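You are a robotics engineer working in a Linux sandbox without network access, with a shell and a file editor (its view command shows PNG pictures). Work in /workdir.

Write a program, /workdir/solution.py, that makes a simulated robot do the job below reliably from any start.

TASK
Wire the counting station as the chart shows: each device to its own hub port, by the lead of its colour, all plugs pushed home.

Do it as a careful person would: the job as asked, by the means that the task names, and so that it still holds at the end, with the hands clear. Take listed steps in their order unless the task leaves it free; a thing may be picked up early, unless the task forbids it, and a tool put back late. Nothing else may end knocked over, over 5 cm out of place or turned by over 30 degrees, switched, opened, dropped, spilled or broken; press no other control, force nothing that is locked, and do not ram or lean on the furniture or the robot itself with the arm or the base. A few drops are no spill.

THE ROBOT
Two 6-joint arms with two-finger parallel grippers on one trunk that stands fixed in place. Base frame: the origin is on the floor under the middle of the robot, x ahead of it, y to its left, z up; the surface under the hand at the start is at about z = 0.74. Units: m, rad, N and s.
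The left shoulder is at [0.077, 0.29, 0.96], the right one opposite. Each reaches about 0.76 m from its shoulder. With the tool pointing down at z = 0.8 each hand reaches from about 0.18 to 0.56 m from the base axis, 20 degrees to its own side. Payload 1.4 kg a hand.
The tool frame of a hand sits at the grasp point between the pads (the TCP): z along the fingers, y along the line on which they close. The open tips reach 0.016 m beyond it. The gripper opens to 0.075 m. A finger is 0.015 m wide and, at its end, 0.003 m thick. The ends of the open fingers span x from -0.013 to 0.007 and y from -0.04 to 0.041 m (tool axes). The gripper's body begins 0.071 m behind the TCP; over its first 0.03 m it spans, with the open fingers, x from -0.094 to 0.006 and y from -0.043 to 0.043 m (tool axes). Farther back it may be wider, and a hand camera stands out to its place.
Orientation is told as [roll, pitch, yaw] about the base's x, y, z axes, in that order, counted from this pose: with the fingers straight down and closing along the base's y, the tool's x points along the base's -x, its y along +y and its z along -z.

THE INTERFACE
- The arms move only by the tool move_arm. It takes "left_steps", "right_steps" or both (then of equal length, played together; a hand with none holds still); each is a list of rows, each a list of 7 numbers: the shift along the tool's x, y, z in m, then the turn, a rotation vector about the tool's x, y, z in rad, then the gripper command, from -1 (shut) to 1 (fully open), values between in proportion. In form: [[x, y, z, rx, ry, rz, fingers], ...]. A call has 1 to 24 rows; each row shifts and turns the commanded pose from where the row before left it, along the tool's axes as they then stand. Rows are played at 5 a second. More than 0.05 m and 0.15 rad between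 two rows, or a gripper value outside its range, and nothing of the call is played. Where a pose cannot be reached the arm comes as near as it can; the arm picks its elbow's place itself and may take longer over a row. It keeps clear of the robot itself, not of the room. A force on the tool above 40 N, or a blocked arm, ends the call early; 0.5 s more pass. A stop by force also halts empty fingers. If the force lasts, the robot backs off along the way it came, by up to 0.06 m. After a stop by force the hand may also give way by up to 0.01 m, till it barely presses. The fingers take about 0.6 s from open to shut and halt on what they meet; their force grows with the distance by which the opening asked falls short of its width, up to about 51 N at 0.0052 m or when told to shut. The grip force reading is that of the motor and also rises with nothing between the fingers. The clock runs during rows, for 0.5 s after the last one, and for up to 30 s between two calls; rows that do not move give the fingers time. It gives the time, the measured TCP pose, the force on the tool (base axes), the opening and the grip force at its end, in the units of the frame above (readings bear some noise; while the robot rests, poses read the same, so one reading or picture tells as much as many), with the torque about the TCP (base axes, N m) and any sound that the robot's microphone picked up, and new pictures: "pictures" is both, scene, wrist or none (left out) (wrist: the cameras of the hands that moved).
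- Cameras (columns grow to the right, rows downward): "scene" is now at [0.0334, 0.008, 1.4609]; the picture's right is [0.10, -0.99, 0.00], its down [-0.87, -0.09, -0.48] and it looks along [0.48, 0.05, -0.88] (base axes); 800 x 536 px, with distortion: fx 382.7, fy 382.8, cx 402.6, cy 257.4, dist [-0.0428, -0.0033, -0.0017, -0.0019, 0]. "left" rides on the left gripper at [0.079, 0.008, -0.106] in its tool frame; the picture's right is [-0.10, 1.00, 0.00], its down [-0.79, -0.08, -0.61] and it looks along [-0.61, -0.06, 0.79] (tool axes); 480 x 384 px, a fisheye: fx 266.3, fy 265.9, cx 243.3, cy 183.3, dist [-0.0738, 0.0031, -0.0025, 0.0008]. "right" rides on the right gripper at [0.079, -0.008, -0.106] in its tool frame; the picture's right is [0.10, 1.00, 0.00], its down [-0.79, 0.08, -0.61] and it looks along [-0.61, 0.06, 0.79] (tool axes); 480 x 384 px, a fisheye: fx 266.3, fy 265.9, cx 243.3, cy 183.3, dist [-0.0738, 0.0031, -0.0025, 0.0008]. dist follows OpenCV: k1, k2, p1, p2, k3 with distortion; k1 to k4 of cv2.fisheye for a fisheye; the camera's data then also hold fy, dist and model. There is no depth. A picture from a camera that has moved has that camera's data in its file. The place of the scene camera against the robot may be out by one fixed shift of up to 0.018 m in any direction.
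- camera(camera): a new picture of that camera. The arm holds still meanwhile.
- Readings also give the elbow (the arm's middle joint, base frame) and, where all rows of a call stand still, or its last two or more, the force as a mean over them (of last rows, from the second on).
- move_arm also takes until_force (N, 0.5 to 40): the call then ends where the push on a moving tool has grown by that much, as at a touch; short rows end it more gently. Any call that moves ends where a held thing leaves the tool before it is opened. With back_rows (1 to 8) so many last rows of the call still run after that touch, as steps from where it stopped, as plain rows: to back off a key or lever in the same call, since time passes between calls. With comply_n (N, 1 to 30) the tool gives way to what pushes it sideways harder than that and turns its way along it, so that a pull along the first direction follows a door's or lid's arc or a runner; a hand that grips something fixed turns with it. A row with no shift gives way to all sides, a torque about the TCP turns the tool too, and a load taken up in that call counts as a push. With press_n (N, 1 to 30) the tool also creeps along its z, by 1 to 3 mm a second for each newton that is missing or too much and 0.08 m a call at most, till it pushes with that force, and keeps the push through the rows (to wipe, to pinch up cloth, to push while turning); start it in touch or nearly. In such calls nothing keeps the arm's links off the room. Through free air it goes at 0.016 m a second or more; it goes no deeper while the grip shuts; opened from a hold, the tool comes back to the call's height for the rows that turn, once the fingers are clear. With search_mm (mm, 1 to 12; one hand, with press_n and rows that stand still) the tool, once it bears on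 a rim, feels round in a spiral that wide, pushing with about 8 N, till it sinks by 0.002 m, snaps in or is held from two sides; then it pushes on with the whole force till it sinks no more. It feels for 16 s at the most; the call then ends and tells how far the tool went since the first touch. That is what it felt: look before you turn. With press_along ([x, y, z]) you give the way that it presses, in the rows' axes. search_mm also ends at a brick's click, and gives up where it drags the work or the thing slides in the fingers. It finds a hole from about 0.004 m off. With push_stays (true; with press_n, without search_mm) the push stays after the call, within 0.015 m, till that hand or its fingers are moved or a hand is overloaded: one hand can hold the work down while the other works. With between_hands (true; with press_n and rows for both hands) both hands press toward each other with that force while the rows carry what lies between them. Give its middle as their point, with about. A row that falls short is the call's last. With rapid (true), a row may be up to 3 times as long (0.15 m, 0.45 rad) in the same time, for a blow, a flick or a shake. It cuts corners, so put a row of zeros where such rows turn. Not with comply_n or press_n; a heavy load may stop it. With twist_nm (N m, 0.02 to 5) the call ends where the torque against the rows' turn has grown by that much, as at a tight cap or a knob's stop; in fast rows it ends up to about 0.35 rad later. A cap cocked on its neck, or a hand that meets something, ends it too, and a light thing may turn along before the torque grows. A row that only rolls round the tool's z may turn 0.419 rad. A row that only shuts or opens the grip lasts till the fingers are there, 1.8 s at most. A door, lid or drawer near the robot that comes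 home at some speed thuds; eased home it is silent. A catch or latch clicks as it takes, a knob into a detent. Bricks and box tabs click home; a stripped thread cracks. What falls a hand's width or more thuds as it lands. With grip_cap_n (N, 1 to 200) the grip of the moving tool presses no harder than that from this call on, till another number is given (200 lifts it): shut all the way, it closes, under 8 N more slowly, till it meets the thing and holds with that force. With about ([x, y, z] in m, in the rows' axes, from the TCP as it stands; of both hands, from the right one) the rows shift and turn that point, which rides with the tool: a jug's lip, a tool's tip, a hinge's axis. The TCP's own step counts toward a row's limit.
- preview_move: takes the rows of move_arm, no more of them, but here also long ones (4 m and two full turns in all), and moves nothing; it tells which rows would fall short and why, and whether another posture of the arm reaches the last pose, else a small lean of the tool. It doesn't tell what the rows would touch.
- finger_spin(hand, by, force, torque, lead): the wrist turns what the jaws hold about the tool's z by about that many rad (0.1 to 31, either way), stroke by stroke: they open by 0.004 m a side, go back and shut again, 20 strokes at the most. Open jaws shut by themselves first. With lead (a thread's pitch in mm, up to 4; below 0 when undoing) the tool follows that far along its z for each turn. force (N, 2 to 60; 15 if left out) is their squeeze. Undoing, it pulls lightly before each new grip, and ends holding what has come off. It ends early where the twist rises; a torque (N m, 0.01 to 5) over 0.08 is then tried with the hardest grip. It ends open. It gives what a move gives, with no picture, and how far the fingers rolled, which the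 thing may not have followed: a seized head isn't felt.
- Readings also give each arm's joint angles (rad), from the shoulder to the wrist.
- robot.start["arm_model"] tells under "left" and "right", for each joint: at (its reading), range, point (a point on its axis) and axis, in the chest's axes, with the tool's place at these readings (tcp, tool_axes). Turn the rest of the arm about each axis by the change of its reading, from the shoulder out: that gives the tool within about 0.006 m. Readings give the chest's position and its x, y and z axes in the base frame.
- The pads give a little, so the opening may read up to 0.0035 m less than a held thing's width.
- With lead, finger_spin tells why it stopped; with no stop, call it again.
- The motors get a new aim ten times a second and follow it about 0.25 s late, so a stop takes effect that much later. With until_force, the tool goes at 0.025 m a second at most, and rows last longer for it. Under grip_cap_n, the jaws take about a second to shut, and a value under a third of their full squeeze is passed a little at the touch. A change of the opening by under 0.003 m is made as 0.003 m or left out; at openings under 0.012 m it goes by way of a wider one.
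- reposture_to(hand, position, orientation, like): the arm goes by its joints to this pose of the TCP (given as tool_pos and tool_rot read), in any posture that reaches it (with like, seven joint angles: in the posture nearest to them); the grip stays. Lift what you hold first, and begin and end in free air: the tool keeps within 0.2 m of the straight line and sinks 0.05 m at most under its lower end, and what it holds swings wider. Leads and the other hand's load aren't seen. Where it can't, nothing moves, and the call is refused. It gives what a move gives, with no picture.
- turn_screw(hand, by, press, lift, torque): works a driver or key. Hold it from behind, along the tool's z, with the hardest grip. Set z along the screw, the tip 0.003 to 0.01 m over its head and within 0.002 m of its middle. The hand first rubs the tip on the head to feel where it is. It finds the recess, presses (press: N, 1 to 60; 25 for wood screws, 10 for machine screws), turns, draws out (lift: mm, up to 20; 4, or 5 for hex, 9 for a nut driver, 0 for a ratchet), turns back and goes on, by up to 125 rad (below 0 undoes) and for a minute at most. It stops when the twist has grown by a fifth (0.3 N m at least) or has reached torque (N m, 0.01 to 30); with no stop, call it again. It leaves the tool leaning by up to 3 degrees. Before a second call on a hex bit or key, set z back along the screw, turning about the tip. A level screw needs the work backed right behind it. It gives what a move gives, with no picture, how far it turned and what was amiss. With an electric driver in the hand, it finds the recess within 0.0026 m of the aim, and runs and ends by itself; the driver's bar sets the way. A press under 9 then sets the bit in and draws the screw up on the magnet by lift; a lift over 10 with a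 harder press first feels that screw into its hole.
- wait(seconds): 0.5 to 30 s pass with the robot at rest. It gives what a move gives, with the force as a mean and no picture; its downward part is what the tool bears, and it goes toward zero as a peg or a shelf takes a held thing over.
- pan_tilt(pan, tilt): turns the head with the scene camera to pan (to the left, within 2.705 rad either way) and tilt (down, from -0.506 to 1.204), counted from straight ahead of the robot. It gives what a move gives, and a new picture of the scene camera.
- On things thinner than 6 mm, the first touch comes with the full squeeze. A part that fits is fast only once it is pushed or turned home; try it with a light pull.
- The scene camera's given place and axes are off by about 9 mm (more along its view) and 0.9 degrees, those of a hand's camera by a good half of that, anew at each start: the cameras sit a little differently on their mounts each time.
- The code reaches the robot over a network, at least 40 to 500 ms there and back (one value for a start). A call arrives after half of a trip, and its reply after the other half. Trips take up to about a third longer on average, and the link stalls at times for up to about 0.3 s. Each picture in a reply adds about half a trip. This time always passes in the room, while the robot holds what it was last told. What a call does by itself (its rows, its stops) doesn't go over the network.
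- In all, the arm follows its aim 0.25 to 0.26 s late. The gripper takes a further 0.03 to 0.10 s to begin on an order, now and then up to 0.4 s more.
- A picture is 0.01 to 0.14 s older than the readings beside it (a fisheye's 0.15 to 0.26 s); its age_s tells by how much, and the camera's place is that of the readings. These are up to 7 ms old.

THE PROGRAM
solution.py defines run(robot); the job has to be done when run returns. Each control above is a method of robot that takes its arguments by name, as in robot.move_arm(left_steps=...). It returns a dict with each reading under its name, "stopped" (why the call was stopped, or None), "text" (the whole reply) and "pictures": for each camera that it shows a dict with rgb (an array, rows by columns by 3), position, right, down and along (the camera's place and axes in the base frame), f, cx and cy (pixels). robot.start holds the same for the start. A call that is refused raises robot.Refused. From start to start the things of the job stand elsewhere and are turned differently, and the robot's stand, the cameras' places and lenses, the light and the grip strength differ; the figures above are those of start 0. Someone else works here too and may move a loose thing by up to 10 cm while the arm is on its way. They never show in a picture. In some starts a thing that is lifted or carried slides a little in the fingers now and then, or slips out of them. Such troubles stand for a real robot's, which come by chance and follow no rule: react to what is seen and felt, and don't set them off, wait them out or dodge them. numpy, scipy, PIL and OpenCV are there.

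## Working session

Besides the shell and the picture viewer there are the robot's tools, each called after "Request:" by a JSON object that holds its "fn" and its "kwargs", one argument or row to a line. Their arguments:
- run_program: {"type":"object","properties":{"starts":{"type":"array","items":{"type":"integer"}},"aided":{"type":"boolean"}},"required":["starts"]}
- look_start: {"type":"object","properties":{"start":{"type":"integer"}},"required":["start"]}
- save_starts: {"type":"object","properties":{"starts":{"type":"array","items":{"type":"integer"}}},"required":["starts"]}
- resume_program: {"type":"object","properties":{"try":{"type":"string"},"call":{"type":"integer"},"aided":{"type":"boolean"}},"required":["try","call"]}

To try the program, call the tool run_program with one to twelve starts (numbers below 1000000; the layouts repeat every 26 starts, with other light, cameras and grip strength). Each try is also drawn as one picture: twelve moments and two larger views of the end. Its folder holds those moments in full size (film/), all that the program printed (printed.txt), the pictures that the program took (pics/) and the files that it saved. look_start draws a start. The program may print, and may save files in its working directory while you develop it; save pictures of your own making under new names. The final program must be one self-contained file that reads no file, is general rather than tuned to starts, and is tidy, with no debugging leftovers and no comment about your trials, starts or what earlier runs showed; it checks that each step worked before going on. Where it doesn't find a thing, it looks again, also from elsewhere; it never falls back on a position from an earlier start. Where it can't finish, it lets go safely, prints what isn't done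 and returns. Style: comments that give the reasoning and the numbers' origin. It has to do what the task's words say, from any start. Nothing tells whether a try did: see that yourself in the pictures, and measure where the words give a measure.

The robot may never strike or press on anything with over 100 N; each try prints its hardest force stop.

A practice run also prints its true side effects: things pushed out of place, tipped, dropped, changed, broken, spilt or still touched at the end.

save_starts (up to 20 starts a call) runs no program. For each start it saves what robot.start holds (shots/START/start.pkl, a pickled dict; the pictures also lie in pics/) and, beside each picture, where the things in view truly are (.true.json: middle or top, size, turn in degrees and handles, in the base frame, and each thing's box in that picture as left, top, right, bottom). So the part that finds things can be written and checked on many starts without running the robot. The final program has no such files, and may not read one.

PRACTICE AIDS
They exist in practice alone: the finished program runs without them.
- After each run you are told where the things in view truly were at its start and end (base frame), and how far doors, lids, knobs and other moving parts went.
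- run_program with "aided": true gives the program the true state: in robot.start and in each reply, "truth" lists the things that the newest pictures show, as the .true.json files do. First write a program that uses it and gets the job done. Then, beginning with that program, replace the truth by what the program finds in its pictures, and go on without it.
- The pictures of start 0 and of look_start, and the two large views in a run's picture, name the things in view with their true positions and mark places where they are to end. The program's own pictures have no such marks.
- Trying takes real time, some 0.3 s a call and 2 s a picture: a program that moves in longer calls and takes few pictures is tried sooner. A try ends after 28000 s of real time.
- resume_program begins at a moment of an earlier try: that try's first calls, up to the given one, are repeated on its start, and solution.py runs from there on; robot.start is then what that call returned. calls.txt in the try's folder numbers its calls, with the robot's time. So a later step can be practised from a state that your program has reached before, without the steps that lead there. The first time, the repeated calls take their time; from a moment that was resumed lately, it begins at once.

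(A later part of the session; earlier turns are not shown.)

Request:
{"fn": "run_program", "kwargs": {
  "starts": [213,214,215,216,217,218,219,220,221,222,223,224]
}}

```text
start 213: the program ran to its end; ended at 912 s after 471 calls; force stops 1, the hardest at 40 N; side effects: none; picture: runs/058_start213/film.png
truly, at the start (base frame, m): green lead middle [0.59, 0.441, 0.742]; green flat plug middle [0.457, 0.399, 0.745], turned 98.0 degrees; green barrel plug middle [0.45, 0.447, 0.745], turned 98.0 degrees; blue lead middle [0.348, -0.149, 0.742]; blue flat plug middle [0.296, -0.069, 0.745], turned 19.0 degrees; blue jack plug middle [0.341, -0.051, 0.745], turned 19.0 degrees; red lead middle [0.395, 0.203, 0.742]; red flat plug middle [0.374, 0.114, 0.745], turned 151.0 degrees; red square plug middle [0.331, 0.135, 0.746], turned 151.0 degrees; yellow lead middle [0.43, -0.342, 0.742]; yellow flat plug middle [0.309, -0.336, 0.745], turned 97.0 degrees; yellow slim plug middle [0.305, -0.288, 0.744], turned 97.0 degrees; wiring chart middle [0.723, 0.114, 0.873], turned -98.0 degrees
truly, at the end (base frame, m): green lead middle [0.353, 0.179, 0.757]; green flat plug middle [0.446, 0.032, 0.776], turned -90.0 degrees; green barrel plug middle [0.446, 0.325, 0.776], turned -90.0 degrees; blue lead middle [0.37, 0.134, 0.759]; blue flat plug middle [0.446, 0.076, 0.775], turned -90.0 degrees; blue jack plug middle [0.448, 0.19, 0.776], turned -90.0 degrees; red lead middle [0.361, -0.105, 0.759]; red flat plug middle [0.446, -0.056, 0.775], turned -90.0 degrees; red square plug middle [0.448, -0.155, 0.776], turned -90.0 degrees; yellow lead middle [0.337, -0.137, 0.756]; yellow flat plug middle [0.446, -0.012, 0.775], turned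 -90.0 degrees; yellow slim plug middle [0.445, -0.28, 0.776], turned -90.0 degrees; blank block middle [0.378, -0.591, 0.75], turned -13.0 degrees; letter f block middle [0.376, -0.649, 0.752], turned -78.0 degrees; figure five block middle [0.436, -0.591, 0.752], turned -84.0 degrees; letter r block middle [0.439, -0.644, 0.752], turned -76.0 degrees
Setback: the fingers do not come down beside the plug
Setback: the fingers do not come down beside the plug
All eight plugs are home.

start 214: the program ran to its end; ended at 780 s after 404 calls; force stops 1, the hardest at 41 N; side effects: none; picture: runs/058_start214/film.png
truly, at the start (base frame, m): green lead middle [0.46, 0.335, 0.742]; green flat plug middle [0.329, 0.284, 0.745], turned 68.0 degrees; green barrel plug middle [0.347, 0.329, 0.745], turned 68.0 degrees; blue lead middle [0.374, -0.195, 0.742]; blue flat plug middle [0.379, -0.1, 0.745], turned -18.0 degrees; blue jack plug middle [0.426, -0.112, 0.745], turned -18.0 degrees; red lead middle [0.385, 0.132, 0.742]; red flat plug middle [0.388, 0.04, 0.745], turned 167.0 degrees; red square plug middle [0.341, 0.049, 0.746], turned 167.0 degrees; yellow lead middle [0.516, -0.432, 0.742]; yellow flat plug middle [0.409, -0.393, 0.745], turned 82.0 degrees; yellow slim plug middle [0.417, -0.346, 0.744], turned 82.0 degrees
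truly, at the end (base frame, m): green lead middle [0.357, 0.131, 0.758]; green flat plug middle [0.446, -0.018, 0.775], turned -90.0 degrees; green barrel plug middle [0.446, 0.275, 0.775], turned -90.0 degrees; blue lead middle [0.37, 0.084, 0.759]; blue flat plug middle [0.446, 0.026, 0.776], turned -90.0 degrees; blue jack plug middle [0.448, 0.14, 0.776], turned -90.0 degrees; red lead middle [0.361, -0.155, 0.76]; red flat plug middle [0.446, -0.106, 0.775], turned -90.0 degrees; red square plug middle [0.448, -0.205, 0.776], turned -90.0 degrees; yellow lead middle [0.345, -0.18, 0.756]; yellow flat plug middle [0.446, -0.062, 0.775], turned -90.0 degrees; yellow slim plug middle [0.445, -0.33, 0.776], turned -90.0 degrees; blank block middle [0.378, -0.641, 0.75], turned -13.0 degrees; figure five block middle [0.436, -0.641, 0.752], turned -84.0 degrees; letter f block middle [0.376, -0.699, 0.752], turned -78.0 degrees; letter r block middle [0.439, -0.694, 0.752], turned -76.0 degrees
All eight plugs are home.

start 215: the program ran to its end; ended at 893 s after 378 calls; force stops 0; side effects: none; picture: runs/058_start215/film.png
truly, at the start (base frame, m): green lead middle [0.461, 0.383, 0.742]; green flat plug middle [0.338, 0.317, 0.745], turned 75.0 degrees; green barrel plug middle [0.35, 0.364, 0.745], turned 75.0 degrees; blue lead middle [0.335, -0.203, 0.742]; blue flat plug middle [0.368, -0.114, 0.745], turned -35.0 degrees; blue jack plug middle [0.409, -0.139, 0.745], turned -35.0 degrees; red lead middle [0.342, 0.073, 0.742]; red flat plug middle [0.344, -0.019, 0.745], turned 166.0 degrees; red square plug middle [0.297, -0.009, 0.746], turned 166.0 degrees; yellow lead middle [0.458, -0.356, 0.742]; yellow flat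 plug middle [0.334, -0.376, 0.745], turned 102.0 degrees; yellow slim plug middle [0.325, -0.329, 0.744], turned 102.0 degrees
truly, at the end (base frame, m): green lead middle [0.357, 0.181, 0.758]; green flat plug middle [0.446, 0.032, 0.776], turned -90.0 degrees; green barrel plug middle [0.446, 0.325, 0.776], turned -90.0 degrees; blue lead middle [0.37, 0.134, 0.76]; blue flat plug middle [0.446, 0.076, 0.776], turned -90.0 degrees; blue jack plug middle [0.448, 0.19, 0.776], turned -90.0 degrees; red lead middle [0.361, -0.105, 0.76]; red flat plug middle [0.446, -0.056, 0.776], turned -90.0 degrees; red square plug middle [0.448, -0.155, 0.776], turned -90.0 degrees; yellow lead middle [0.336, -0.139, 0.756]; yellow flat plug middle [0.446, -0.012, 0.775], turned -90.0 degrees; yellow slim plug middle [0.445, -0.28, 0.776], turned -90.0 degrees; blank block middle [0.378, -0.591, 0.75], turned -13.0 degrees; letter f block middle [0.376, -0.649, 0.752], turned -78.0 degrees; figure five block middle [0.436, -0.591, 0.752], turned -84.0 degrees; letter r block middle [0.439, -0.644, 0.752], turned -76.0 degrees
All eight plugs are home.

start 216: the program ran to its end; ended at 860 s after 409 calls; force stops 0; side effects: none; picture: runs/058_start216/film.png
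truly, at the start (base frame, m): green lead middle [0.519, 0.452, 0.742]; green flat plug middle [0.401, 0.377, 0.745], turned 113.0 degrees; green barrel plug middle [0.382, 0.421, 0.745], turned 112.0 degrees; blue lead middle [0.394, -0.171, 0.742]; blue flat plug middle [0.412, -0.078, 0.745], turned -25.0 degrees; blue jack plug middle [0.456, -0.096, 0.745], turned -25.0 degrees; red lead middle [0.436, 0.09, 0.742]; red flat plug middle [0.464, 0.003, 0.745], turned -178.0 degrees; red square plug middle [0.416, -0.001, 0.746], turned -178.0 degrees; yellow lead middle [0.661, -0.367, 0.742]; yellow flat plug middle [0.543, -0.429, 0.745], turned 107.0 degrees; yellow slim plug middle [0.53, -0.383, 0.744], turned 107.0 degrees
truly, at the end (base frame, m): green lead middle [0.403, 0.179, 0.757]; green flat plug middle [0.496, 0.032, 0.776], turned -90.0 degrees; green barrel plug middle [0.496, 0.325, 0.775], turned -90.0 degrees; blue lead middle [0.421, 0.134, 0.76]; blue flat plug middle [0.496, 0.076, 0.776], turned -90.0 degrees; blue jack plug middle [0.498, 0.19, 0.776], turned -90.0 degrees; red lead middle [0.411, -0.106, 0.758]; red flat plug middle [0.496, -0.056, 0.775], turned -90.0 degrees; red square plug middle [0.498, -0.155, 0.775], turned -90.0 degrees; yellow lead middle [0.385, -0.146, 0.756]; yellow flat plug middle [0.496, -0.012, 0.775], turned -90.0 degrees; yellow slim plug middle [0.495, -0.28, 0.776], turned -90.0 degrees; blank block middle [0.428, -0.591, 0.75], turned -13.0 degrees; letter f block middle [0.426, -0.649, 0.752], turned -78.0 degrees; figure five block middle [0.486, -0.591, 0.752], turned -84.0 degrees; figure seven block middle [0.424, -0.707, 0.752], turned -87.0 degrees
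All eight plugs are home.

start 217: the program ran to its end; ended at 742 s after 384 calls; force stops 0; side effects: none; picture: runs/058_start217/film.png
truly, at the start (base frame, m): green lead middle [0.548, 0.419, 0.742]; green flat plug middle [0.409, 0.407, 0.745], turned 85.0 degrees; green barrel plug middle [0.413, 0.455, 0.745], turned 85.0 degrees; blue lead middle [0.378, -0.244, 0.742]; blue flat plug middle [0.317, -0.171, 0.745], turned 26.0 degrees; blue jack plug middle [0.359, -0.148, 0.745], turned 26.0 degrees; red lead middle [0.408, 0.127, 0.742]; red flat plug middle [0.388, 0.037, 0.745], turned 152.0 degrees; red square plug middle [0.344, 0.058, 0.746], turned 152.0 degrees; yellow lead middle [0.518, -0.425, 0.742]; yellow flat plug middle [0.414, -0.412, 0.745], turned 111.0 degrees; yellow slim plug middle [0.398, -0.367, 0.744], turned 111.0 degrees; dispenser top middle [0.515, 0.74, 0.75], turned 0.0 degrees
truly, at the end (base frame, m): green lead middle [0.352, 0.129, 0.757]; green flat plug middle [0.446, -0.018, 0.775], turned -90.0 degrees; green barrel plug middle [0.445, 0.275, 0.776], turned -90.0 degrees; blue lead middle [0.37, 0.084, 0.759]; blue flat plug middle [0.446, 0.026, 0.775], turned -90.0 degrees; blue jack plug middle [0.448, 0.14, 0.776], turned -90.0 degrees; red lead middle [0.361, -0.155, 0.759]; red flat plug middle [0.446, -0.106, 0.775], turned -90.0 degrees; red square plug middle [0.448, -0.205, 0.776], turned -90.0 degrees; yellow lead middle [0.344, -0.179, 0.756]; yellow flat plug middle [0.446, -0.062, 0.775], turned -90.0 degrees; yellow slim plug middle [0.445, -0.33, 0.776], turned -90.0 degrees; blank block middle [0.378, -0.641, 0.75], turned -13.0 degrees; figure five block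 middle [0.436, -0.641, 0.752], turned -84.0 degrees; letter f block middle [0.376, -0.699, 0.752], turned -78.0 degrees; letter r block middle [0.439, -0.694, 0.752], turned -76.0 degrees
All eight plugs are home.

start 218: the program ran to its end; ended at 856 s after 382 calls; force stops 0; side effects: none; picture: runs/058_start218/film.png
truly, at the start (base frame, m): green lead middle [0.442, 0.389, 0.742]; green flat plug middle [0.31, 0.333, 0.745], turned 87.0 degrees; green barrel plug middle [0.313, 0.381, 0.745], turned 86.0 degrees; blue lead middle [0.432, -0.169, 0.742]; blue flat plug middle [0.38, -0.097, 0.745], turned 33.0 degrees; blue jack plug middle [0.419, -0.069, 0.745], turned 33.0 degrees; red lead middle [0.418, 0.247, 0.742]; red flat plug middle [0.391, 0.159, 0.745], turned 146.0 degrees; red square plug middle [0.35, 0.184, 0.746], turned 146.0 degrees; yellow lead middle [0.527, -0.425, 0.742]; yellow flat plug middle [0.395, -0.448, 0.745], turned 89.0 degrees; yellow slim plug middle [0.397, -0.4, 0.744], turned 89.0 degrees
truly, at the end (base frame, m): green lead middle [0.352, 0.18, 0.758]; green flat plug middle [0.446, 0.032, 0.775], turned -90.0 degrees; green barrel plug middle [0.445, 0.325, 0.775], turned -90.0 degrees; blue lead middle [0.374, 0.132, 0.761]; blue flat plug middle [0.446, 0.076, 0.776], turned -90.0 degrees; blue jack plug middle [0.448, 0.19, 0.776], turned -90.0 degrees; red lead middle [0.361, -0.107, 0.76]; red flat plug middle [0.446, -0.056, 0.776], turned -90.0 degrees; red square plug middle [0.448, -0.155, 0.776], turned -90.0 degrees; yellow lead middle [0.335, -0.146, 0.756]; yellow flat plug middle [0.446, -0.012, 0.775], turned -90.0 degrees; yellow slim plug middle [0.444,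 -0.28, 0.776], turned -90.0 degrees; blank block middle [0.378, -0.591, 0.75], turned -13.0 degrees; letter f block middle [0.376, -0.649, 0.752], turned -78.0 degrees; figure five block middle [0.436, -0.591, 0.752], turned -84.0 degrees; letter r block middle [0.439, -0.644, 0.752], turned -76.0 degrees
All eight plugs are home.

start 219: the program ran to its end; ended at 800 s after 399 calls; force stops 0; side effects: none; picture: runs/058_start219/film.png
truly, at the start (base frame, m): green lead middle [0.447, 0.378, 0.742]; green flat plug middle [0.335, 0.29, 0.745], turned 93.0 degrees; green barrel plug middle [0.333, 0.338, 0.745], turned 93.0 degrees; blue lead middle [0.425, -0.231, 0.742]; blue flat plug middle [0.376, -0.151, 0.745], turned 20.0 degrees; blue jack plug middle [0.42, -0.133, 0.745], turned 20.0 degrees; red lead middle [0.385, 0.212, 0.742]; red flat plug middle [0.361, 0.123, 0.745], turned 150.0 degrees; red square plug middle [0.319, 0.146, 0.746], turned 150.0 degrees; yellow lead middle [0.532, -0.375, 0.742]; yellow flat plug middle [0.408, -0.41, 0.745], turned 104.0 degrees; yellow slim plug middle [0.397, -0.363, 0.744], turned 104.0 degrees
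truly, at the end (base frame, m): green lead middle [0.355, 0.181, 0.758]; green flat plug middle [0.446, 0.032, 0.776], turned -90.0 degrees; green barrel plug middle [0.446, 0.325, 0.775], turned -90.0 degrees; blue lead middle [0.371, 0.133, 0.76]; blue flat plug middle [0.446, 0.076, 0.776], turned -90.0 degrees; blue jack plug middle [0.448, 0.19, 0.776], turned -90.0 degrees; red lead middle [0.361, -0.105, 0.759]; red flat plug middle [0.446, -0.056, 0.775], turned -90.0 degrees; red square plug middle [0.448, -0.155, 0.776], turned -90.0 degrees; yellow lead middle [0.335, -0.142, 0.756]; yellow flat plug middle [0.446, -0.012, 0.775], turned -90.0 degrees; yellow slim plug middle [0.445, -0.28, 0.776], turned -90.0 degrees; blank block middle [0.378, -0.591, 0.75], turned -13.0 degrees; letter f block middle [0.376, -0.649, 0.752], turned -78.0 degrees; figure five block middle [0.436, -0.591, 0.752], turned -84.0 degrees; letter r block middle [0.439, -0.644, 0.752], turned -76.0 degrees
All eight plugs are home.

start 220: the program ran to its end; ended at 873 s after 385 calls; force stops 0; side effects: none; picture: runs/058_start220/film.png
truly, at the start (base frame, m): green lead middle [0.557, 0.465, 0.742]; green flat plug middle [0.457, 0.367, 0.745], turned 125.0 degrees; green barrel plug middle [0.43, 0.407, 0.745], turned 125.0 degrees; blue lead middle [0.351, -0.299, 0.742]; blue flat plug middle [0.35, -0.204, 0.745], turned -14.0 degrees; blue jack plug middle [0.397, -0.213, 0.745], turned -14.0 degrees; red lead middle [0.407, 0.101, 0.742]; red flat plug middle [0.384, 0.012, 0.745], turned 150.0 degrees; red square plug middle [0.341, 0.034, 0.746], turned 150.0 degrees; yellow lead middle [0.446, -0.395, 0.743]; yellow flat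 plug middle [0.338, -0.414, 0.745], turned 123.0 degrees; yellow slim plug middle [0.313, -0.374, 0.744], turned 121.0 degrees; dispenser top middle [0.515, 0.74, 0.75], turned 0.0 degrees
truly, at the end (base frame, m): green lead middle [0.352, 0.129, 0.757]; green flat plug middle [0.446, -0.018, 0.776], turned -90.0 degrees; green barrel plug middle [0.446, 0.275, 0.775], turned -90.0 degrees; blue lead middle [0.37, 0.084, 0.759]; blue flat plug middle [0.446, 0.026, 0.775], turned -90.0 degrees; blue jack plug middle [0.448, 0.14, 0.776], turned -90.0 degrees; red lead middle [0.361, -0.155, 0.76]; red flat plug middle [0.446, -0.106, 0.776], turned -90.0 degrees; red square plug middle [0.448, -0.205, 0.775], turned -90.0 degrees; yellow lead middle [0.34, -0.183, 0.757]; yellow flat plug middle [0.446, -0.062, 0.775], turned -90.0 degrees; yellow slim plug middle [0.445, -0.33, 0.776], turned -90.0 degrees; blank block middle [0.378, -0.641, 0.75], turned -13.0 degrees; figure five block middle [0.436, -0.641, 0.752], turned -84.0 degrees; letter f block middle [0.376, -0.699, 0.752], turned -78.0 degrees; letter r block middle [0.439, -0.694, 0.752], turned -76.0 degrees
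All eight plugs are home.

start 221: the program ran to its end; ended at 802 s after 397 calls; force stops 0; side effects: none; picture: runs/058_start221/film.png
truly, at the start (base frame, m): green lead middle [0.511, 0.481, 0.742]; green flat plug middle [0.373, 0.457, 0.745], turned 90.0 degrees; green barrel plug middle [0.373, 0.505, 0.745], turned 90.0 degrees; blue lead middle [0.404, -0.143, 0.742]; blue flat plug middle [0.352, -0.063, 0.745], turned 19.0 degrees; blue jack plug middle [0.396, -0.045, 0.745], turned 19.0 degrees; red lead middle [0.295, 0.13, 0.742]; red flat plug middle [0.356, 0.062, 0.745], turned -154.0 degrees; red square plug middle [0.314, 0.039, 0.746], turned -154.0 degrees; yellow lead middle [0.441, -0.343, 0.742]; yellow flat plug middle [0.325, -0.311, 0.745], turned 84.0 degrees; yellow slim plug middle [0.331, -0.263, 0.744], turned 84.0 degrees
truly, at the end (base frame, m): green lead middle [0.352, 0.179, 0.757]; green flat plug middle [0.446, 0.032, 0.776], turned -90.0 degrees; green barrel plug middle [0.446, 0.325, 0.775], turned -90.0 degrees; blue lead middle [0.37, 0.134, 0.76]; blue flat plug middle [0.446, 0.076, 0.776], turned -90.0 degrees; blue jack plug middle [0.448, 0.19, 0.776], turned -90.0 degrees; red lead middle [0.36, -0.105, 0.76]; red flat plug middle [0.446, -0.056, 0.776], turned -90.0 degrees; red square plug middle [0.448, -0.155, 0.776], turned -90.0 degrees; yellow lead middle [0.337, -0.137, 0.756]; yellow flat plug middle [0.446, -0.012, 0.775], turned -90.0 degrees; yellow slim plug middle [0.445, -0.28, 0.775], turned -90.0 degrees; blank block middle [0.378, -0.591, 0.75], turned -13.0 degrees; letter f block middle [0.376, -0.649, 0.752], turned -78.0 degrees; figure five block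 middle [0.436, -0.591, 0.752], turned -84.0 degrees; letter r block middle [0.439, -0.644, 0.752], turned -76.0 degrees
All eight plugs are home.

start 222: the program ran to its end; ended at 800 s after 356 calls; force stops 0; side effects: none; picture: runs/058_start222/film.png
truly, at the start (base frame, m): green lead middle [0.545, 0.47, 0.742]; green flat plug middle [0.406, 0.454, 0.745], turned 87.0 degrees; green barrel plug middle [0.408, 0.502, 0.745], turned 87.0 degrees; blue lead middle [0.321, -0.07, 0.742]; blue flat plug middle [0.305, 0.024, 0.745], turned -5.0 degrees; blue jack plug middle [0.353, 0.023, 0.745], turned -5.0 degrees; red lead middle [0.405, 0.224, 0.742]; red flat plug middle [0.379, 0.136, 0.745], turned 148.0 degrees; red square plug middle [0.338, 0.16, 0.746], turned 148.0 degrees; yellow lead middle [0.51, -0.446, 0.742]; yellow flat plug middle [0.381, -0.479, 0.745], turned 94.0 degrees; yellow slim plug middle [0.379, -0.431, 0.744], turned 94.0 degrees
truly, at the end (base frame, m): green lead middle [0.353, 0.179, 0.757]; green flat plug middle [0.446, 0.032, 0.775], turned -90.0 degrees; green barrel plug middle [0.446, 0.325, 0.776], turned -90.0 degrees; blue lead middle [0.37, 0.134, 0.76]; blue flat plug middle [0.446, 0.076, 0.776], turned -90.0 degrees; blue jack plug middle [0.448, 0.19, 0.776], turned -90.0 degrees; red lead middle [0.361, -0.105, 0.76]; red flat plug middle [0.446, -0.056, 0.776], turned -90.0 degrees; red square plug middle [0.448, -0.155, 0.776], turned -90.0 degrees; yellow lead middle [0.335, -0.146, 0.757]; yellow flat plug middle [0.446, -0.012, 0.776], turned -90.0 degrees; yellow slim plug middle [0.445, -0.28, 0.776], turned -90.0 degrees; blank block middle [0.378, -0.591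, 0.75], turned -13.0 degrees; letter f block middle [0.376, -0.649, 0.752], turned -78.0 degrees; figure five block middle [0.436, -0.591, 0.752], turned -84.0 degrees; letter r block middle [0.439, -0.644, 0.752], turned -76.0 degrees
All eight plugs are home.

start 223: the program ran to its end; ended at 714 s after 372 calls; force stops 0; side effects: none; picture: runs/058_start223/film.png
truly, at the start (base frame, m): green lead middle [0.485, 0.415, 0.742]; green flat plug middle [0.39, 0.312, 0.745], turned 125.0 degrees; green barrel plug middle [0.363, 0.351, 0.745], turned 125.0 degrees; blue lead middle [0.375, -0.241, 0.742]; blue flat plug middle [0.351, -0.148, 0.745], turned 0.0 degrees; blue jack plug middle [0.399, -0.146, 0.745], turned 0.0 degrees; red lead middle [0.393, 0.188, 0.742]; red flat plug middle [0.411, 0.098, 0.745], turned 176.0 degrees; red square plug middle [0.363, 0.1, 0.746], turned 176.0 degrees; yellow lead middle [0.449, -0.367, 0.742]; yellow flat plug middle [0.329, -0.408, 0.745], turned 110.0 degrees; yellow slim plug middle [0.314, -0.362, 0.744], turned 110.0 degrees; wiring chart middle [0.7, -0.112, 0.873], turned -84.0 degrees
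truly, at the end (base frame, m): green lead middle [0.353, 0.177, 0.757]; green flat plug middle [0.446, 0.032, 0.776], turned -90.0 degrees; green barrel plug middle [0.446, 0.325, 0.775], turned -90.0 degrees; blue lead middle [0.37, 0.134, 0.76]; blue flat plug middle [0.446, 0.076, 0.776], turned -90.0 degrees; blue jack plug middle [0.448, 0.19, 0.776], turned -90.0 degrees; red lead middle [0.361, -0.106, 0.76]; red flat plug middle [0.446, -0.056, 0.776], turned -90.0 degrees; red square plug middle [0.448, -0.155, 0.776], turned -90.0 degrees; yellow lead middle [0.335, -0.14, 0.756]; yellow flat plug middle [0.446, -0.012, 0.775], turned -90.0 degrees; yellow slim plug middle [0.445, -0.28, 0.776], turned -90.0 degrees; blank block middle [0.378, -0.591, 0.75], turned -13.0 degrees; letter f block middle [0.376, -0.649, 0.752], turned -78.0 degrees; figure five block middle [0.436, -0.591, 0.752], turned -84.0 degrees; letter r block middle [0.439, -0.644, 0.752], turned -76.0 degrees
All eight plugs are home.

start 224: the program ran to its end; ended at 858 s after 402 calls; force stops 0; side effects: none; picture: runs/058_start224/film.png
truly, at the start (base frame, m): green lead middle [0.451, 0.378, 0.742]; green flat plug middle [0.333, 0.3, 0.745], turned 83.0 degrees; green barrel plug middle [0.338, 0.347, 0.745], turned 83.0 degrees; blue lead middle [0.397, -0.203, 0.742]; blue flat plug middle [0.353, -0.119, 0.745], turned 13.0 degrees; blue jack plug middle [0.399, -0.105, 0.745], turned 13.0 degrees; red lead middle [0.406, 0.231, 0.742]; red flat plug middle [0.412, 0.139, 0.745], turned 168.0 degrees; red square plug middle [0.364, 0.147, 0.746], turned 168.0 degrees; yellow lead middle [0.502, -0.376, 0.742]; yellow flat plug middle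 [0.406, -0.324, 0.745], turned 80.0 degrees; yellow slim plug middle [0.416, -0.277, 0.744], turned 80.0 degrees
truly, at the end (base frame, m): green lead middle [0.356, 0.181, 0.757]; green flat plug middle [0.446, 0.032, 0.775], turned -90.0 degrees; green barrel plug middle [0.446, 0.325, 0.775], turned -90.0 degrees; blue lead middle [0.37, 0.134, 0.76]; blue flat plug middle [0.446, 0.076, 0.776], turned -91.0 degrees; blue jack plug middle [0.448, 0.19, 0.776], turned -90.0 degrees; red lead middle [0.361, -0.105, 0.759]; red flat plug middle [0.446, -0.056, 0.775], turned -90.0 degrees; red square plug middle [0.448, -0.155, 0.776], turned -90.0 degrees; yellow lead middle [0.347, -0.128, 0.756]; yellow flat plug middle [0.446, -0.012, 0.775], turned -90.0 degrees; yellow slim plug middle [0.445, -0.28, 0.776], turned -90.0 degrees; blank block middle [0.378, -0.591, 0.75], turned -13.0 degrees; letter f block middle [0.376, -0.649, 0.752], turned -78.0 degrees; figure five block middle [0.436, -0.591, 0.752], turned -84.0 degrees; letter r block middle [0.439, -0.644, 0.752], turned -76.0 degrees
All eight plugs are home.
```

View /workdir/runs/058_start213/film.png

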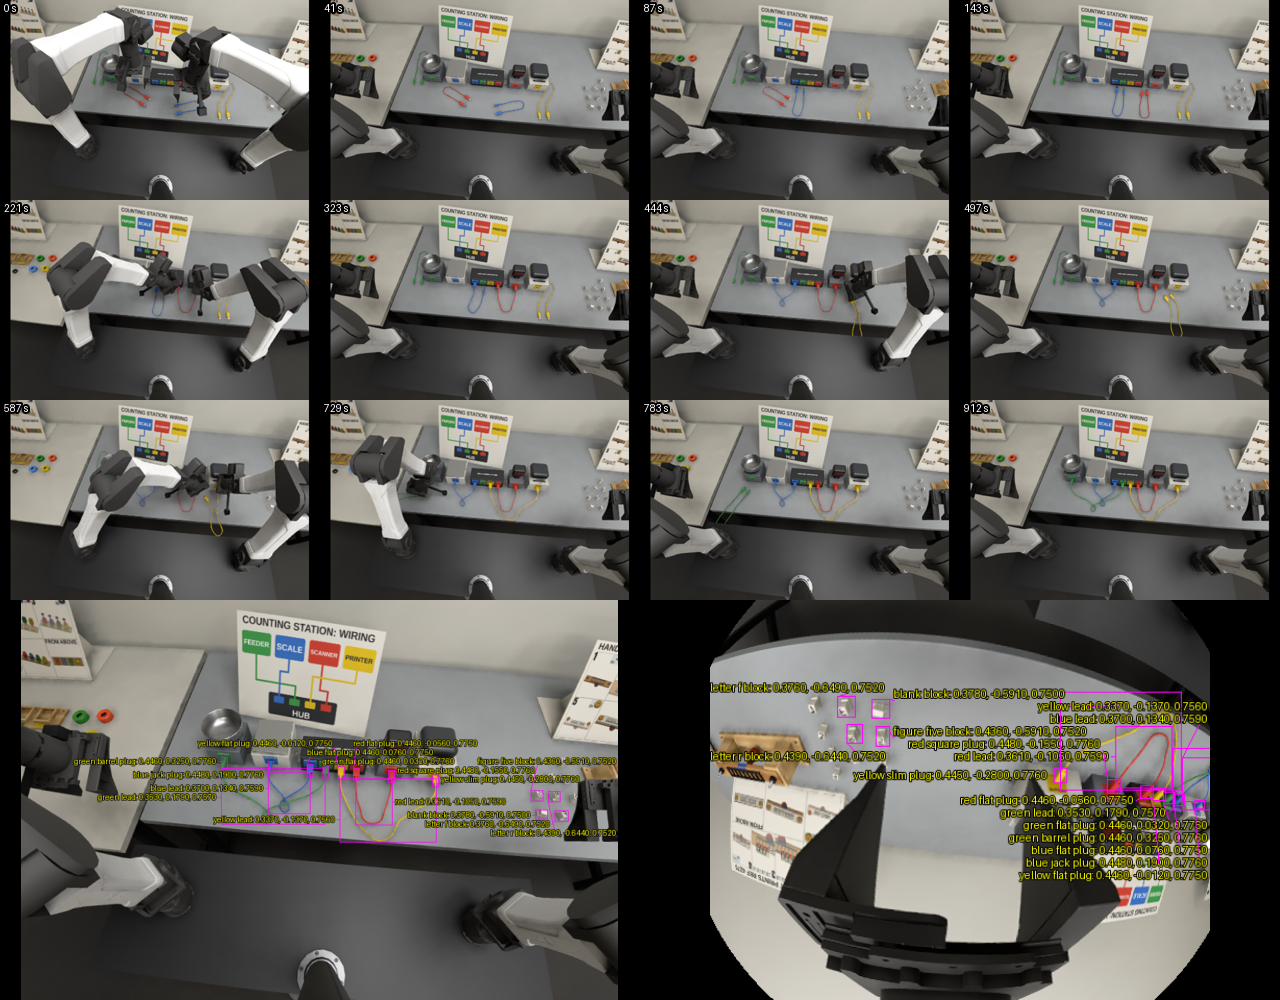

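```bash
cd /workdir; python3 -c "
for L in (17,18,4,23,9,0,20,11,5,2):
    print(L,[s for s in range(612000+L*1000,612000+L*1000+26) if s%26==L])"; head -5 runs/058_start213/calls.txt | cut -c1-200; cmp solution.py dev/sol.py && echo same
```

```text
17 [629009]
18 [630024]
4 [616022]
23 [635021]
9 [621019]
0 [612014]
20 [632002]
11 [623023]
5 [617011]
2 [614018]
1 2.4 s move_arm
2 3.3 s reposture_to
3 5.9 s move_arm
4 6.8 s reposture_to
5 6.9 s camera
same
```

Request:
{"fn": "run_program", "kwargs": {
  "starts": [629009,630024,616022,635021,621019,612014,632002,623023,617011,614018]
}}

```text
start 629009: the program ran to its end; ended at 1008 s after 472 calls; force stops 1, the hardest at 44 N; side effects: none; picture: runs/059_start629009/film.png
truly, at the start (base frame, m): green lead middle [0.498, 0.41, 0.743]; green flat plug middle [0.39, 0.327, 0.745], turned 71.0 degrees; green barrel plug middle [0.405, 0.372, 0.745], turned 71.0 degrees; blue lead middle [0.305, -0.16, 0.742]; blue flat plug middle [0.336, -0.07, 0.745], turned -33.0 degrees; blue jack plug middle [0.377, -0.094, 0.745], turned -33.0 degrees; red lead middle [0.396, 0.087, 0.742]; red flat plug middle [0.367, 0.0, 0.745], turned 146.0 degrees; red square plug middle [0.326, 0.025, 0.746], turned 146.0 degrees; yellow lead middle [0.496, -0.401, 0.742]; yellow flat plug middle [0.373, -0.444, 0.745], turned 106.0 degrees; yellow slim plug middle [0.361, -0.397, 0.744], turned 106.0 degrees
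truly, at the end (base frame, m): green lead middle [0.369, 0.17, 0.762]; green flat plug middle [0.446, 0.032, 0.776], turned -90.0 degrees; green barrel plug middle [0.446, 0.325, 0.776], turned -90.0 degrees; blue lead middle [0.37, 0.134, 0.76]; blue flat plug middle [0.446, 0.076, 0.776], turned -90.0 degrees; blue jack plug middle [0.448, 0.19, 0.776], turned -90.0 degrees; red lead middle [0.361, -0.106, 0.76]; red flat plug middle [0.446, -0.056, 0.775], turned -90.0 degrees; red square plug middle [0.448, -0.155, 0.776], turned -90.0 degrees; yellow lead middle [0.335, -0.142, 0.756]; yellow flat plug middle [0.446, -0.012, 0.775], turned -90.0 degrees; yellow slim plug middle [0.445, -0.28, 0.776], turned -90.0 degrees; blank block middle [0.378, -0.591, 0.75], turned -13.0 degrees; letter f block middle [0.376, -0.649, 0.752], turned -78.0 degrees; figure five block middle [0.436, -0.591, 0.752], turned -84.0 degrees; figure seven block middle [0.374, -0.707, 0.752], turned -87.0 degrees
Setback: the plug has tipped in the fingers, which now reach the device before it is home
All eight plugs are home.

start 630024: the program ran to its end; ended at 789 s after 383 calls; force stops 0; side effects: none; picture: runs/059_start630024/film.png
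truly, at the start (base frame, m): green lead middle [0.583, 0.395, 0.742]; green flat plug middle [0.44, 0.407, 0.745], turned 57.0 degrees; green barrel plug middle [0.466, 0.448, 0.745], turned 57.0 degrees; blue lead middle [0.311, -0.156, 0.742]; blue flat plug middle [0.339, -0.066, 0.745], turned -31.0 degrees; blue jack plug middle [0.381, -0.088, 0.745], turned -31.0 degrees; red lead middle [0.433, 0.191, 0.742]; red flat plug middle [0.435, 0.096, 0.745], turned 155.0 degrees; red square plug middle [0.39, 0.114, 0.746], turned 155.0 degrees; yellow lead middle [0.436, -0.411, 0.742]; yellow flat plug middle [0.303, -0.418, 0.745], turned 83.0 degrees; yellow slim plug middle [0.31, -0.371, 0.744], turned 83.0 degrees
truly, at the end (base frame, m): green lead middle [0.355, 0.18, 0.758]; green flat plug middle [0.446, 0.032, 0.776], turned -90.0 degrees; green barrel plug middle [0.446, 0.325, 0.775], turned -90.0 degrees; blue lead middle [0.37, 0.134, 0.759]; blue flat plug middle [0.446, 0.076, 0.776], turned -90.0 degrees; blue jack plug middle [0.448, 0.19, 0.776], turned -90.0 degrees; red lead middle [0.362, -0.115, 0.761]; red flat plug middle [0.446, -0.056, 0.776], turned -90.0 degrees; red square plug middle [0.448, -0.155, 0.776], turned -90.0 degrees; yellow lead middle [0.335, -0.146, 0.757]; yellow flat plug middle [0.446, -0.012, 0.776], turned -90.0 degrees; yellow slim plug middle [0.445, -0.28, 0.776], turned -90.0 degrees; blank block middle [0.378, -0.591, 0.75], turned -13.0 degrees; letter f block middle [0.376, -0.649, 0.752], turned -78.0 degrees; figure five block middle [0.436, -0.591, 0.752], turned -84.0 degrees; letter r block middle [0.439, -0.644, 0.752], turned -76.0 degrees
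Setback: from close by, the plugs do not lie side by side
All eight plugs are home.

start 616022: the program ran to its end; ended at 847 s after 403 calls; force stops 0; side effects: none; picture: runs/059_start616022/film.png
truly, at the start (base frame, m): green lead middle [0.548, 0.398, 0.742]; green flat plug middle [0.405, 0.407, 0.745], turned 59.0 degrees; green barrel plug middle [0.429, 0.449, 0.745], turned 59.0 degrees; blue lead middle [0.424, -0.251, 0.742]; blue flat plug middle [0.376, -0.169, 0.745], turned 16.0 degrees; blue jack plug middle [0.421, -0.153, 0.745], turned 16.0 degrees; red lead middle [0.318, 0.162, 0.742]; red flat plug middle [0.349, 0.075, 0.745], turned -176.0 degrees; red square plug middle [0.301, 0.069, 0.746], turned -176.0 degrees; yellow lead middle [0.445, -0.327, 0.745]; yellow flat plug middle [0.374, -0.299, 0.745], turned 128.0 degrees; yellow slim plug middle [0.346, -0.261, 0.744], turned 128.0 degrees
truly, at the end (base frame, m): green lead middle [0.354, 0.18, 0.757]; green flat plug middle [0.446, 0.032, 0.776], turned -90.0 degrees; green barrel plug middle [0.446, 0.325, 0.775], turned -90.0 degrees; blue lead middle [0.371, 0.134, 0.76]; blue flat plug middle [0.446, 0.076, 0.776], turned -90.0 degrees; blue jack plug middle [0.448, 0.19, 0.776], turned -90.0 degrees; red lead middle [0.361, -0.106, 0.76]; red flat plug middle [0.446, -0.056, 0.775], turned -90.0 degrees; red square plug middle [0.448, -0.155, 0.776], turned -89.0 degrees; yellow lead middle [0.346, -0.126, 0.759]; yellow flat plug middle [0.446, -0.012, 0.775], turned -90.0 degrees; yellow slim plug middle [0.445, -0.28, 0.776], turned -90.0 degrees; blank block middle [0.378, -0.591, 0.75], turned -13.0 degrees; letter f block middle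 [0.376, -0.649, 0.752], turned -78.0 degrees; figure five block middle [0.436, -0.591, 0.752], turned -84.0 degrees; letter r block middle [0.439, -0.644, 0.752], turned -76.0 degrees
All eight plugs are home.

start 635021: the program ran to its end; ended at 826 s after 394 calls; force stops 0; side effects: none; picture: runs/059_start635021/film.png
truly, at the start (base frame, m): green lead middle [0.529, 0.42, 0.742]; green flat plug middle [0.419, 0.338, 0.745], turned 85.0 degrees; green barrel plug middle [0.423, 0.386, 0.745], turned 85.0 degrees; blue lead middle [0.397, -0.09, 0.742]; blue flat plug middle [0.366, 0.0, 0.745], turned 5.0 degrees; blue jack plug middle [0.414, 0.007, 0.745], turned 5.0 degrees; red lead middle [0.391, 0.185, 0.742]; red flat plug middle [0.417, 0.097, 0.745], turned -179.0 degrees; red square plug middle [0.369, 0.094, 0.746], turned -179.0 degrees; yellow lead middle [0.601, -0.395, 0.742]; yellow flat plug middle [0.472, -0.428, 0.745], turned 94.0 degrees; yellow slim plug middle [0.47, -0.38, 0.744], turned 94.0 degrees
truly, at the end (base frame, m): green lead middle [0.36, 0.16, 0.759]; green flat plug middle [0.446, 0.032, 0.776], turned -90.0 degrees; green barrel plug middle [0.446, 0.325, 0.775], turned -90.0 degrees; blue lead middle [0.37, 0.135, 0.761]; blue flat plug middle [0.446, 0.076, 0.775], turned -90.0 degrees; blue jack plug middle [0.448, 0.19, 0.776], turned -90.0 degrees; red lead middle [0.361, -0.105, 0.76]; red flat plug middle [0.446, -0.056, 0.776], turned -90.0 degrees; red square plug middle [0.448, -0.155, 0.776], turned -90.0 degrees; yellow lead middle [0.335, -0.146, 0.756]; yellow flat plug middle [0.446, -0.012, 0.776], turned -90.0 degrees; yellow slim plug middle [0.445, -0.28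, 0.776], turned -90.0 degrees; blank block middle [0.378, -0.591, 0.75], turned -13.0 degrees; letter f block middle [0.376, -0.649, 0.752], turned -78.0 degrees; figure five block middle [0.436, -0.591, 0.752], turned -84.0 degrees; letter r block middle [0.439, -0.644, 0.752], turned -76.0 degrees
All eight plugs are home.

start 621019: the program ran to its end; ended at 818 s after 391 calls; force stops 0; side effects: none; picture: runs/059_start621019/film.png
truly, at the start (base frame, m): green lead middle [0.548, 0.419, 0.742]; green flat plug middle [0.409, 0.407, 0.745], turned 85.0 degrees; green barrel plug middle [0.413, 0.455, 0.745], turned 85.0 degrees; blue lead middle [0.378, -0.244, 0.742]; blue flat plug middle [0.317, -0.171, 0.745], turned 26.0 degrees; blue jack plug middle [0.359, -0.148, 0.745], turned 26.0 degrees; red lead middle [0.408, 0.127, 0.742]; red flat plug middle [0.388, 0.037, 0.745], turned 152.0 degrees; red square plug middle [0.344, 0.058, 0.746], turned 152.0 degrees; yellow lead middle [0.518, -0.425, 0.742]; yellow flat plug middle [0.414, -0.412, 0.745], turned 111.0 degrees; yellow slim plug middle [0.398, -0.367, 0.744], turned 111.0 degrees; dispenser top middle [0.515, 0.74, 0.75], turned 0.0 degrees
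truly, at the end (base frame, m): green lead middle [0.352, 0.129, 0.757]; green flat plug middle [0.446, -0.018, 0.775], turned -90.0 degrees; green barrel plug middle [0.446, 0.275, 0.775], turned -90.0 degrees; blue lead middle [0.37, 0.084, 0.76]; blue flat plug middle [0.446, 0.026, 0.776], turned -90.0 degrees; blue jack plug middle [0.448, 0.14, 0.776], turned -90.0 degrees; red lead middle [0.361, -0.156, 0.759]; red flat plug middle [0.446, -0.106, 0.776], turned -90.0 degrees; red square plug middle [0.448, -0.205, 0.775], turned -89.0 degrees; yellow lead middle [0.344, -0.18, 0.756]; yellow flat plug middle [0.446, -0.062, 0.775], turned -90.0 degrees; yellow slim plug middle [0.444, -0.33, 0.776], turned -88.0 degrees; blank block middle [0.378, -0.641, 0.75], turned -13.0 degrees; figure five block middle [0.436, -0.641, 0.752], turned -84.0 degrees; letter f block middle [0.376, -0.699, 0.752], turned -78.0 degrees; letter r block middle [0.439, -0.694, 0.752], turned -76.0 degrees
All eight plugs are home.

start 612014: the program ran to its end; ended at 750 s after 388 calls; force stops 0; side effects: none; picture: runs/059_start612014/film.png
truly, at the start (base frame, m): green lead middle [0.471, 0.413, 0.744]; green flat plug middle [0.395, 0.313, 0.745], turned 71.0 degrees; green barrel plug middle [0.41, 0.359, 0.745], turned 71.0 degrees; blue lead middle [0.368, -0.11, 0.742]; blue flat plug middle [0.345, -0.018, 0.745], turned 0.0 degrees; blue jack plug middle [0.393, -0.015, 0.745], turned 0.0 degrees; red lead middle [0.401, 0.227, 0.742]; red flat plug middle [0.394, 0.135, 0.745], turned 160.0 degrees; red square plug middle [0.348, 0.15, 0.746], turned 160.0 degrees; yellow lead middle [0.468, -0.372, 0.742]; yellow flat plug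 middle [0.335, -0.363, 0.745], turned 76.0 degrees; yellow slim plug middle [0.348, -0.317, 0.744], turned 76.0 degrees; wiring chart middle [0.698, 0.005, 0.873], turned -100.0 degrees
truly, at the end (base frame, m): green lead middle [0.411, 0.157, 0.76]; green flat plug middle [0.446, 0.032, 0.775], turned -90.0 degrees; green barrel plug middle [0.446, 0.325, 0.776], turned -90.0 degrees; blue lead middle [0.374, 0.127, 0.759]; blue flat plug middle [0.446, 0.076, 0.775], turned -90.0 degrees; blue jack plug middle [0.448, 0.19, 0.776], turned -90.0 degrees; red lead middle [0.361, -0.106, 0.761]; red flat plug middle [0.446, -0.056, 0.776], turned -90.0 degrees; red square plug middle [0.448, -0.155, 0.776], turned -90.0 degrees; yellow lead middle [0.335, -0.146, 0.756]; yellow flat plug middle [0.446, -0.012, 0.775], turned -90.0 degrees; yellow slim plug middle [0.445, -0.28, 0.776], turned -90.0 degrees; blank block middle [0.378, -0.591, 0.75], turned -13.0 degrees; letter f block middle [0.376, -0.649, 0.752], turned -78.0 degrees; figure five block middle [0.436, -0.591, 0.752], turned -84.0 degrees; letter r block middle [0.439, -0.644, 0.752], turned -76.0 degrees
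All eight plugs are home.

start 632002: the program ran to its end; ended at 790 s after 373 calls; force stops 0; side effects: none; picture: runs/059_start632002/film.png
truly, at the start (base frame, m): green lead middle [0.482, 0.441, 0.742]; green flat plug middle [0.344, 0.421, 0.745], turned 88.0 degrees; green barrel plug middle [0.345, 0.469, 0.745], turned 88.0 degrees; blue lead middle [0.313, -0.155, 0.742]; blue flat plug middle [0.337, -0.063, 0.745], turned -29.0 degrees; blue jack plug middle [0.38, -0.084, 0.745], turned -29.0 degrees; red lead middle [0.37, 0.108, 0.742]; red flat plug middle [0.383, 0.017, 0.745], turned 172.0 degrees; red square plug middle [0.335, 0.022, 0.746], turned 172.0 degrees; yellow lead middle [0.52, -0.4, 0.742]; yellow flat plug middle [0.414, -0.473, 0.745], turned 122.0 degrees; yellow slim plug middle [0.389, -0.432, 0.744], turned 122.0 degrees
truly, at the end (base frame, m): green lead middle [0.352, 0.179, 0.757]; green flat plug middle [0.446, 0.032, 0.776], turned -90.0 degrees; green barrel plug middle [0.446, 0.325, 0.775], turned -90.0 degrees; blue lead middle [0.37, 0.135, 0.76]; blue flat plug middle [0.446, 0.076, 0.775], turned -91.0 degrees; blue jack plug middle [0.448, 0.19, 0.776], turned -90.0 degrees; red lead middle [0.361, -0.105, 0.76]; red flat plug middle [0.446, -0.056, 0.775], turned -90.0 degrees; red square plug middle [0.448, -0.155, 0.776], turned -90.0 degrees; yellow lead middle [0.335, -0.142, 0.756]; yellow flat plug middle [0.446, -0.012, 0.775], turned -90.0 degrees; yellow slim plug middle [0.445, -0.28, 0.776], turned -90.0 degrees; blank block middle [0.378, -0.591, 0.75], turned -13.0 degrees; letter f block middle [0.376, -0.649, 0.752], turned -78.0 degrees; figure five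 block middle [0.436, -0.591, 0.752], turned -84.0 degrees; letter r block middle [0.439, -0.644, 0.752], turned -76.0 degrees
All eight plugs are home.

start 623023: the program ran to its end; ended at 857 s after 400 calls; force stops 0; side effects: none; picture: runs/059_start623023/film.png
truly, at the start (base frame, m): green lead middle [0.447, 0.378, 0.742]; green flat plug middle [0.335, 0.29, 0.745], turned 93.0 degrees; green barrel plug middle [0.333, 0.338, 0.745], turned 93.0 degrees; blue lead middle [0.425, -0.231, 0.742]; blue flat plug middle [0.376, -0.151, 0.745], turned 20.0 degrees; blue jack plug middle [0.42, -0.133, 0.745], turned 20.0 degrees; red lead middle [0.385, 0.212, 0.742]; red flat plug middle [0.361, 0.123, 0.745], turned 150.0 degrees; red square plug middle [0.319, 0.146, 0.746], turned 150.0 degrees; yellow lead middle [0.532, -0.375, 0.742]; yellow flat plug middle [0.408, -0.41, 0.745], turned 104.0 degrees; yellow slim plug middle [0.397, -0.363, 0.744], turned 104.0 degrees
truly, at the end (base frame, m): green lead middle [0.355, 0.18, 0.757]; green flat plug middle [0.446, 0.032, 0.775], turned -90.0 degrees; green barrel plug middle [0.446, 0.325, 0.776], turned -90.0 degrees; blue lead middle [0.371, 0.133, 0.76]; blue flat plug middle [0.446, 0.076, 0.776], turned -90.0 degrees; blue jack plug middle [0.448, 0.19, 0.776], turned -90.0 degrees; red lead middle [0.361, -0.106, 0.76]; red flat plug middle [0.446, -0.056, 0.776], turned -90.0 degrees; red square plug middle [0.448, -0.155, 0.776], turned -90.0 degrees; yellow lead middle [0.335, -0.141, 0.756]; yellow flat plug middle [0.446, -0.012, 0.776], turned -90.0 degrees; yellow slim plug middle [0.444, -0.28, 0.775], turned -91.0 degrees; blank block middle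 [0.378, -0.591, 0.75], turned -13.0 degrees; letter f block middle [0.376, -0.649, 0.752], turned -78.0 degrees; figure five block middle [0.436, -0.591, 0.752], turned -84.0 degrees; letter r block middle [0.439, -0.644, 0.752], turned -76.0 degrees
All eight plugs are home.

start 617011: the program ran to its end; ended at 810 s after 379 calls; force stops 0; side effects: none; picture: runs/059_start617011/film.png
truly, at the start (base frame, m): green lead middle [0.59, 0.441, 0.742]; green flat plug middle [0.457, 0.399, 0.745], turned 98.0 degrees; green barrel plug middle [0.45, 0.447, 0.745], turned 98.0 degrees; blue lead middle [0.348, -0.149, 0.742]; blue flat plug middle [0.296, -0.069, 0.745], turned 19.0 degrees; blue jack plug middle [0.341, -0.051, 0.745], turned 19.0 degrees; red lead middle [0.395, 0.203, 0.742]; red flat plug middle [0.374, 0.114, 0.745], turned 151.0 degrees; red square plug middle [0.331, 0.135, 0.746], turned 151.0 degrees; yellow lead middle [0.43, -0.342, 0.742]; yellow flat plug middle [0.309, -0.336, 0.745], turned 97.0 degrees; yellow slim plug middle [0.305, -0.288, 0.744], turned 97.0 degrees
truly, at the end (base frame, m): green lead middle [0.352, 0.179, 0.757]; green flat plug middle [0.446, 0.032, 0.775], turned -90.0 degrees; green barrel plug middle [0.446, 0.325, 0.775], turned -90.0 degrees; blue lead middle [0.37, 0.134, 0.76]; blue flat plug middle [0.446, 0.076, 0.776], turned -90.0 degrees; blue jack plug middle [0.448, 0.19, 0.776], turned -90.0 degrees; red lead middle [0.361, -0.105, 0.76]; red flat plug middle [0.446, -0.056, 0.776], turned -90.0 degrees; red square plug middle [0.448, -0.155, 0.776], turned -90.0 degrees; yellow lead middle [0.337, -0.137, 0.756]; yellow flat plug middle [0.446,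 -0.012, 0.776], turned -90.0 degrees; yellow slim plug middle [0.445, -0.28, 0.776], turned -90.0 degrees; blank block middle [0.378, -0.591, 0.75], turned -13.0 degrees; letter f block middle [0.376, -0.649, 0.752], turned -78.0 degrees; figure five block middle [0.436, -0.591, 0.752], turned -84.0 degrees; letter r block middle [0.439, -0.644, 0.752], turned -76.0 degrees
All eight plugs are home.

start 614018: the program ran to its end; ended at 820 s after 392 calls; force stops 0; side effects: none; picture: runs/059_start614018/film.png
truly, at the start (base frame, m): green lead middle [0.492, 0.402, 0.742]; green flat plug middle [0.383, 0.317, 0.745], turned 80.0 degrees; green barrel plug middle [0.391, 0.364, 0.745], turned 80.0 degrees; blue lead middle [0.373, -0.084, 0.742]; blue flat plug middle [0.307, -0.016, 0.745], turned 29.0 degrees; blue jack plug middle [0.348, 0.01, 0.745], turned 29.0 degrees; red lead middle [0.379, 0.167, 0.742]; red flat plug middle [0.349, 0.081, 0.745], turned 145.0 degrees; red square plug middle [0.308, 0.107, 0.746], turned 145.0 degrees; yellow lead middle [0.463, -0.378, 0.742]; yellow flat plug middle [0.354, -0.44, 0.745], turned 123.0 degrees; yellow slim plug middle [0.329, -0.399, 0.744], turned 123.0 degrees; wiring chart middle [0.71, 0.078, 0.873], turned -107.0 degrees
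truly, at the end (base frame, m): green lead middle [0.361, 0.174, 0.76]; green flat plug middle [0.446, 0.032, 0.776], turned -90.0 degrees; green barrel plug middle [0.446, 0.325, 0.775], turned -91.0 degrees; blue lead middle [0.37, 0.134, 0.759]; blue flat plug middle [0.446, 0.076, 0.775], turned -90.0 degrees; blue jack plug middle [0.448, 0.19, 0.776], turned -90.0 degrees; red lead middle [0.361, -0.106, 0.76]; red flat plug middle [0.446, -0.056, 0.775], turned -90.0 degrees; red square plug middle [0.448, -0.155, 0.776], turned -90.0 degrees; yellow lead middle [0.335, -0.14, 0.757]; yellow flat plug middle [0.446, -0.012, 0.775], turned -90.0 degrees; yellow slim plug middle [0.444, -0.28, 0.776], turned -90.0 degrees; blank block middle [0.378, -0.591, 0.75], turned -13.0 degrees; letter f block middle [0.376, -0.649, 0.752], turned -78.0 degrees; figure five block middle [0.436, -0.591, 0.752], turned -84.0 degrees; figure seven block middle [0.374, -0.707, 0.752], turned -87.0 degrees
All eight plugs are home.
```

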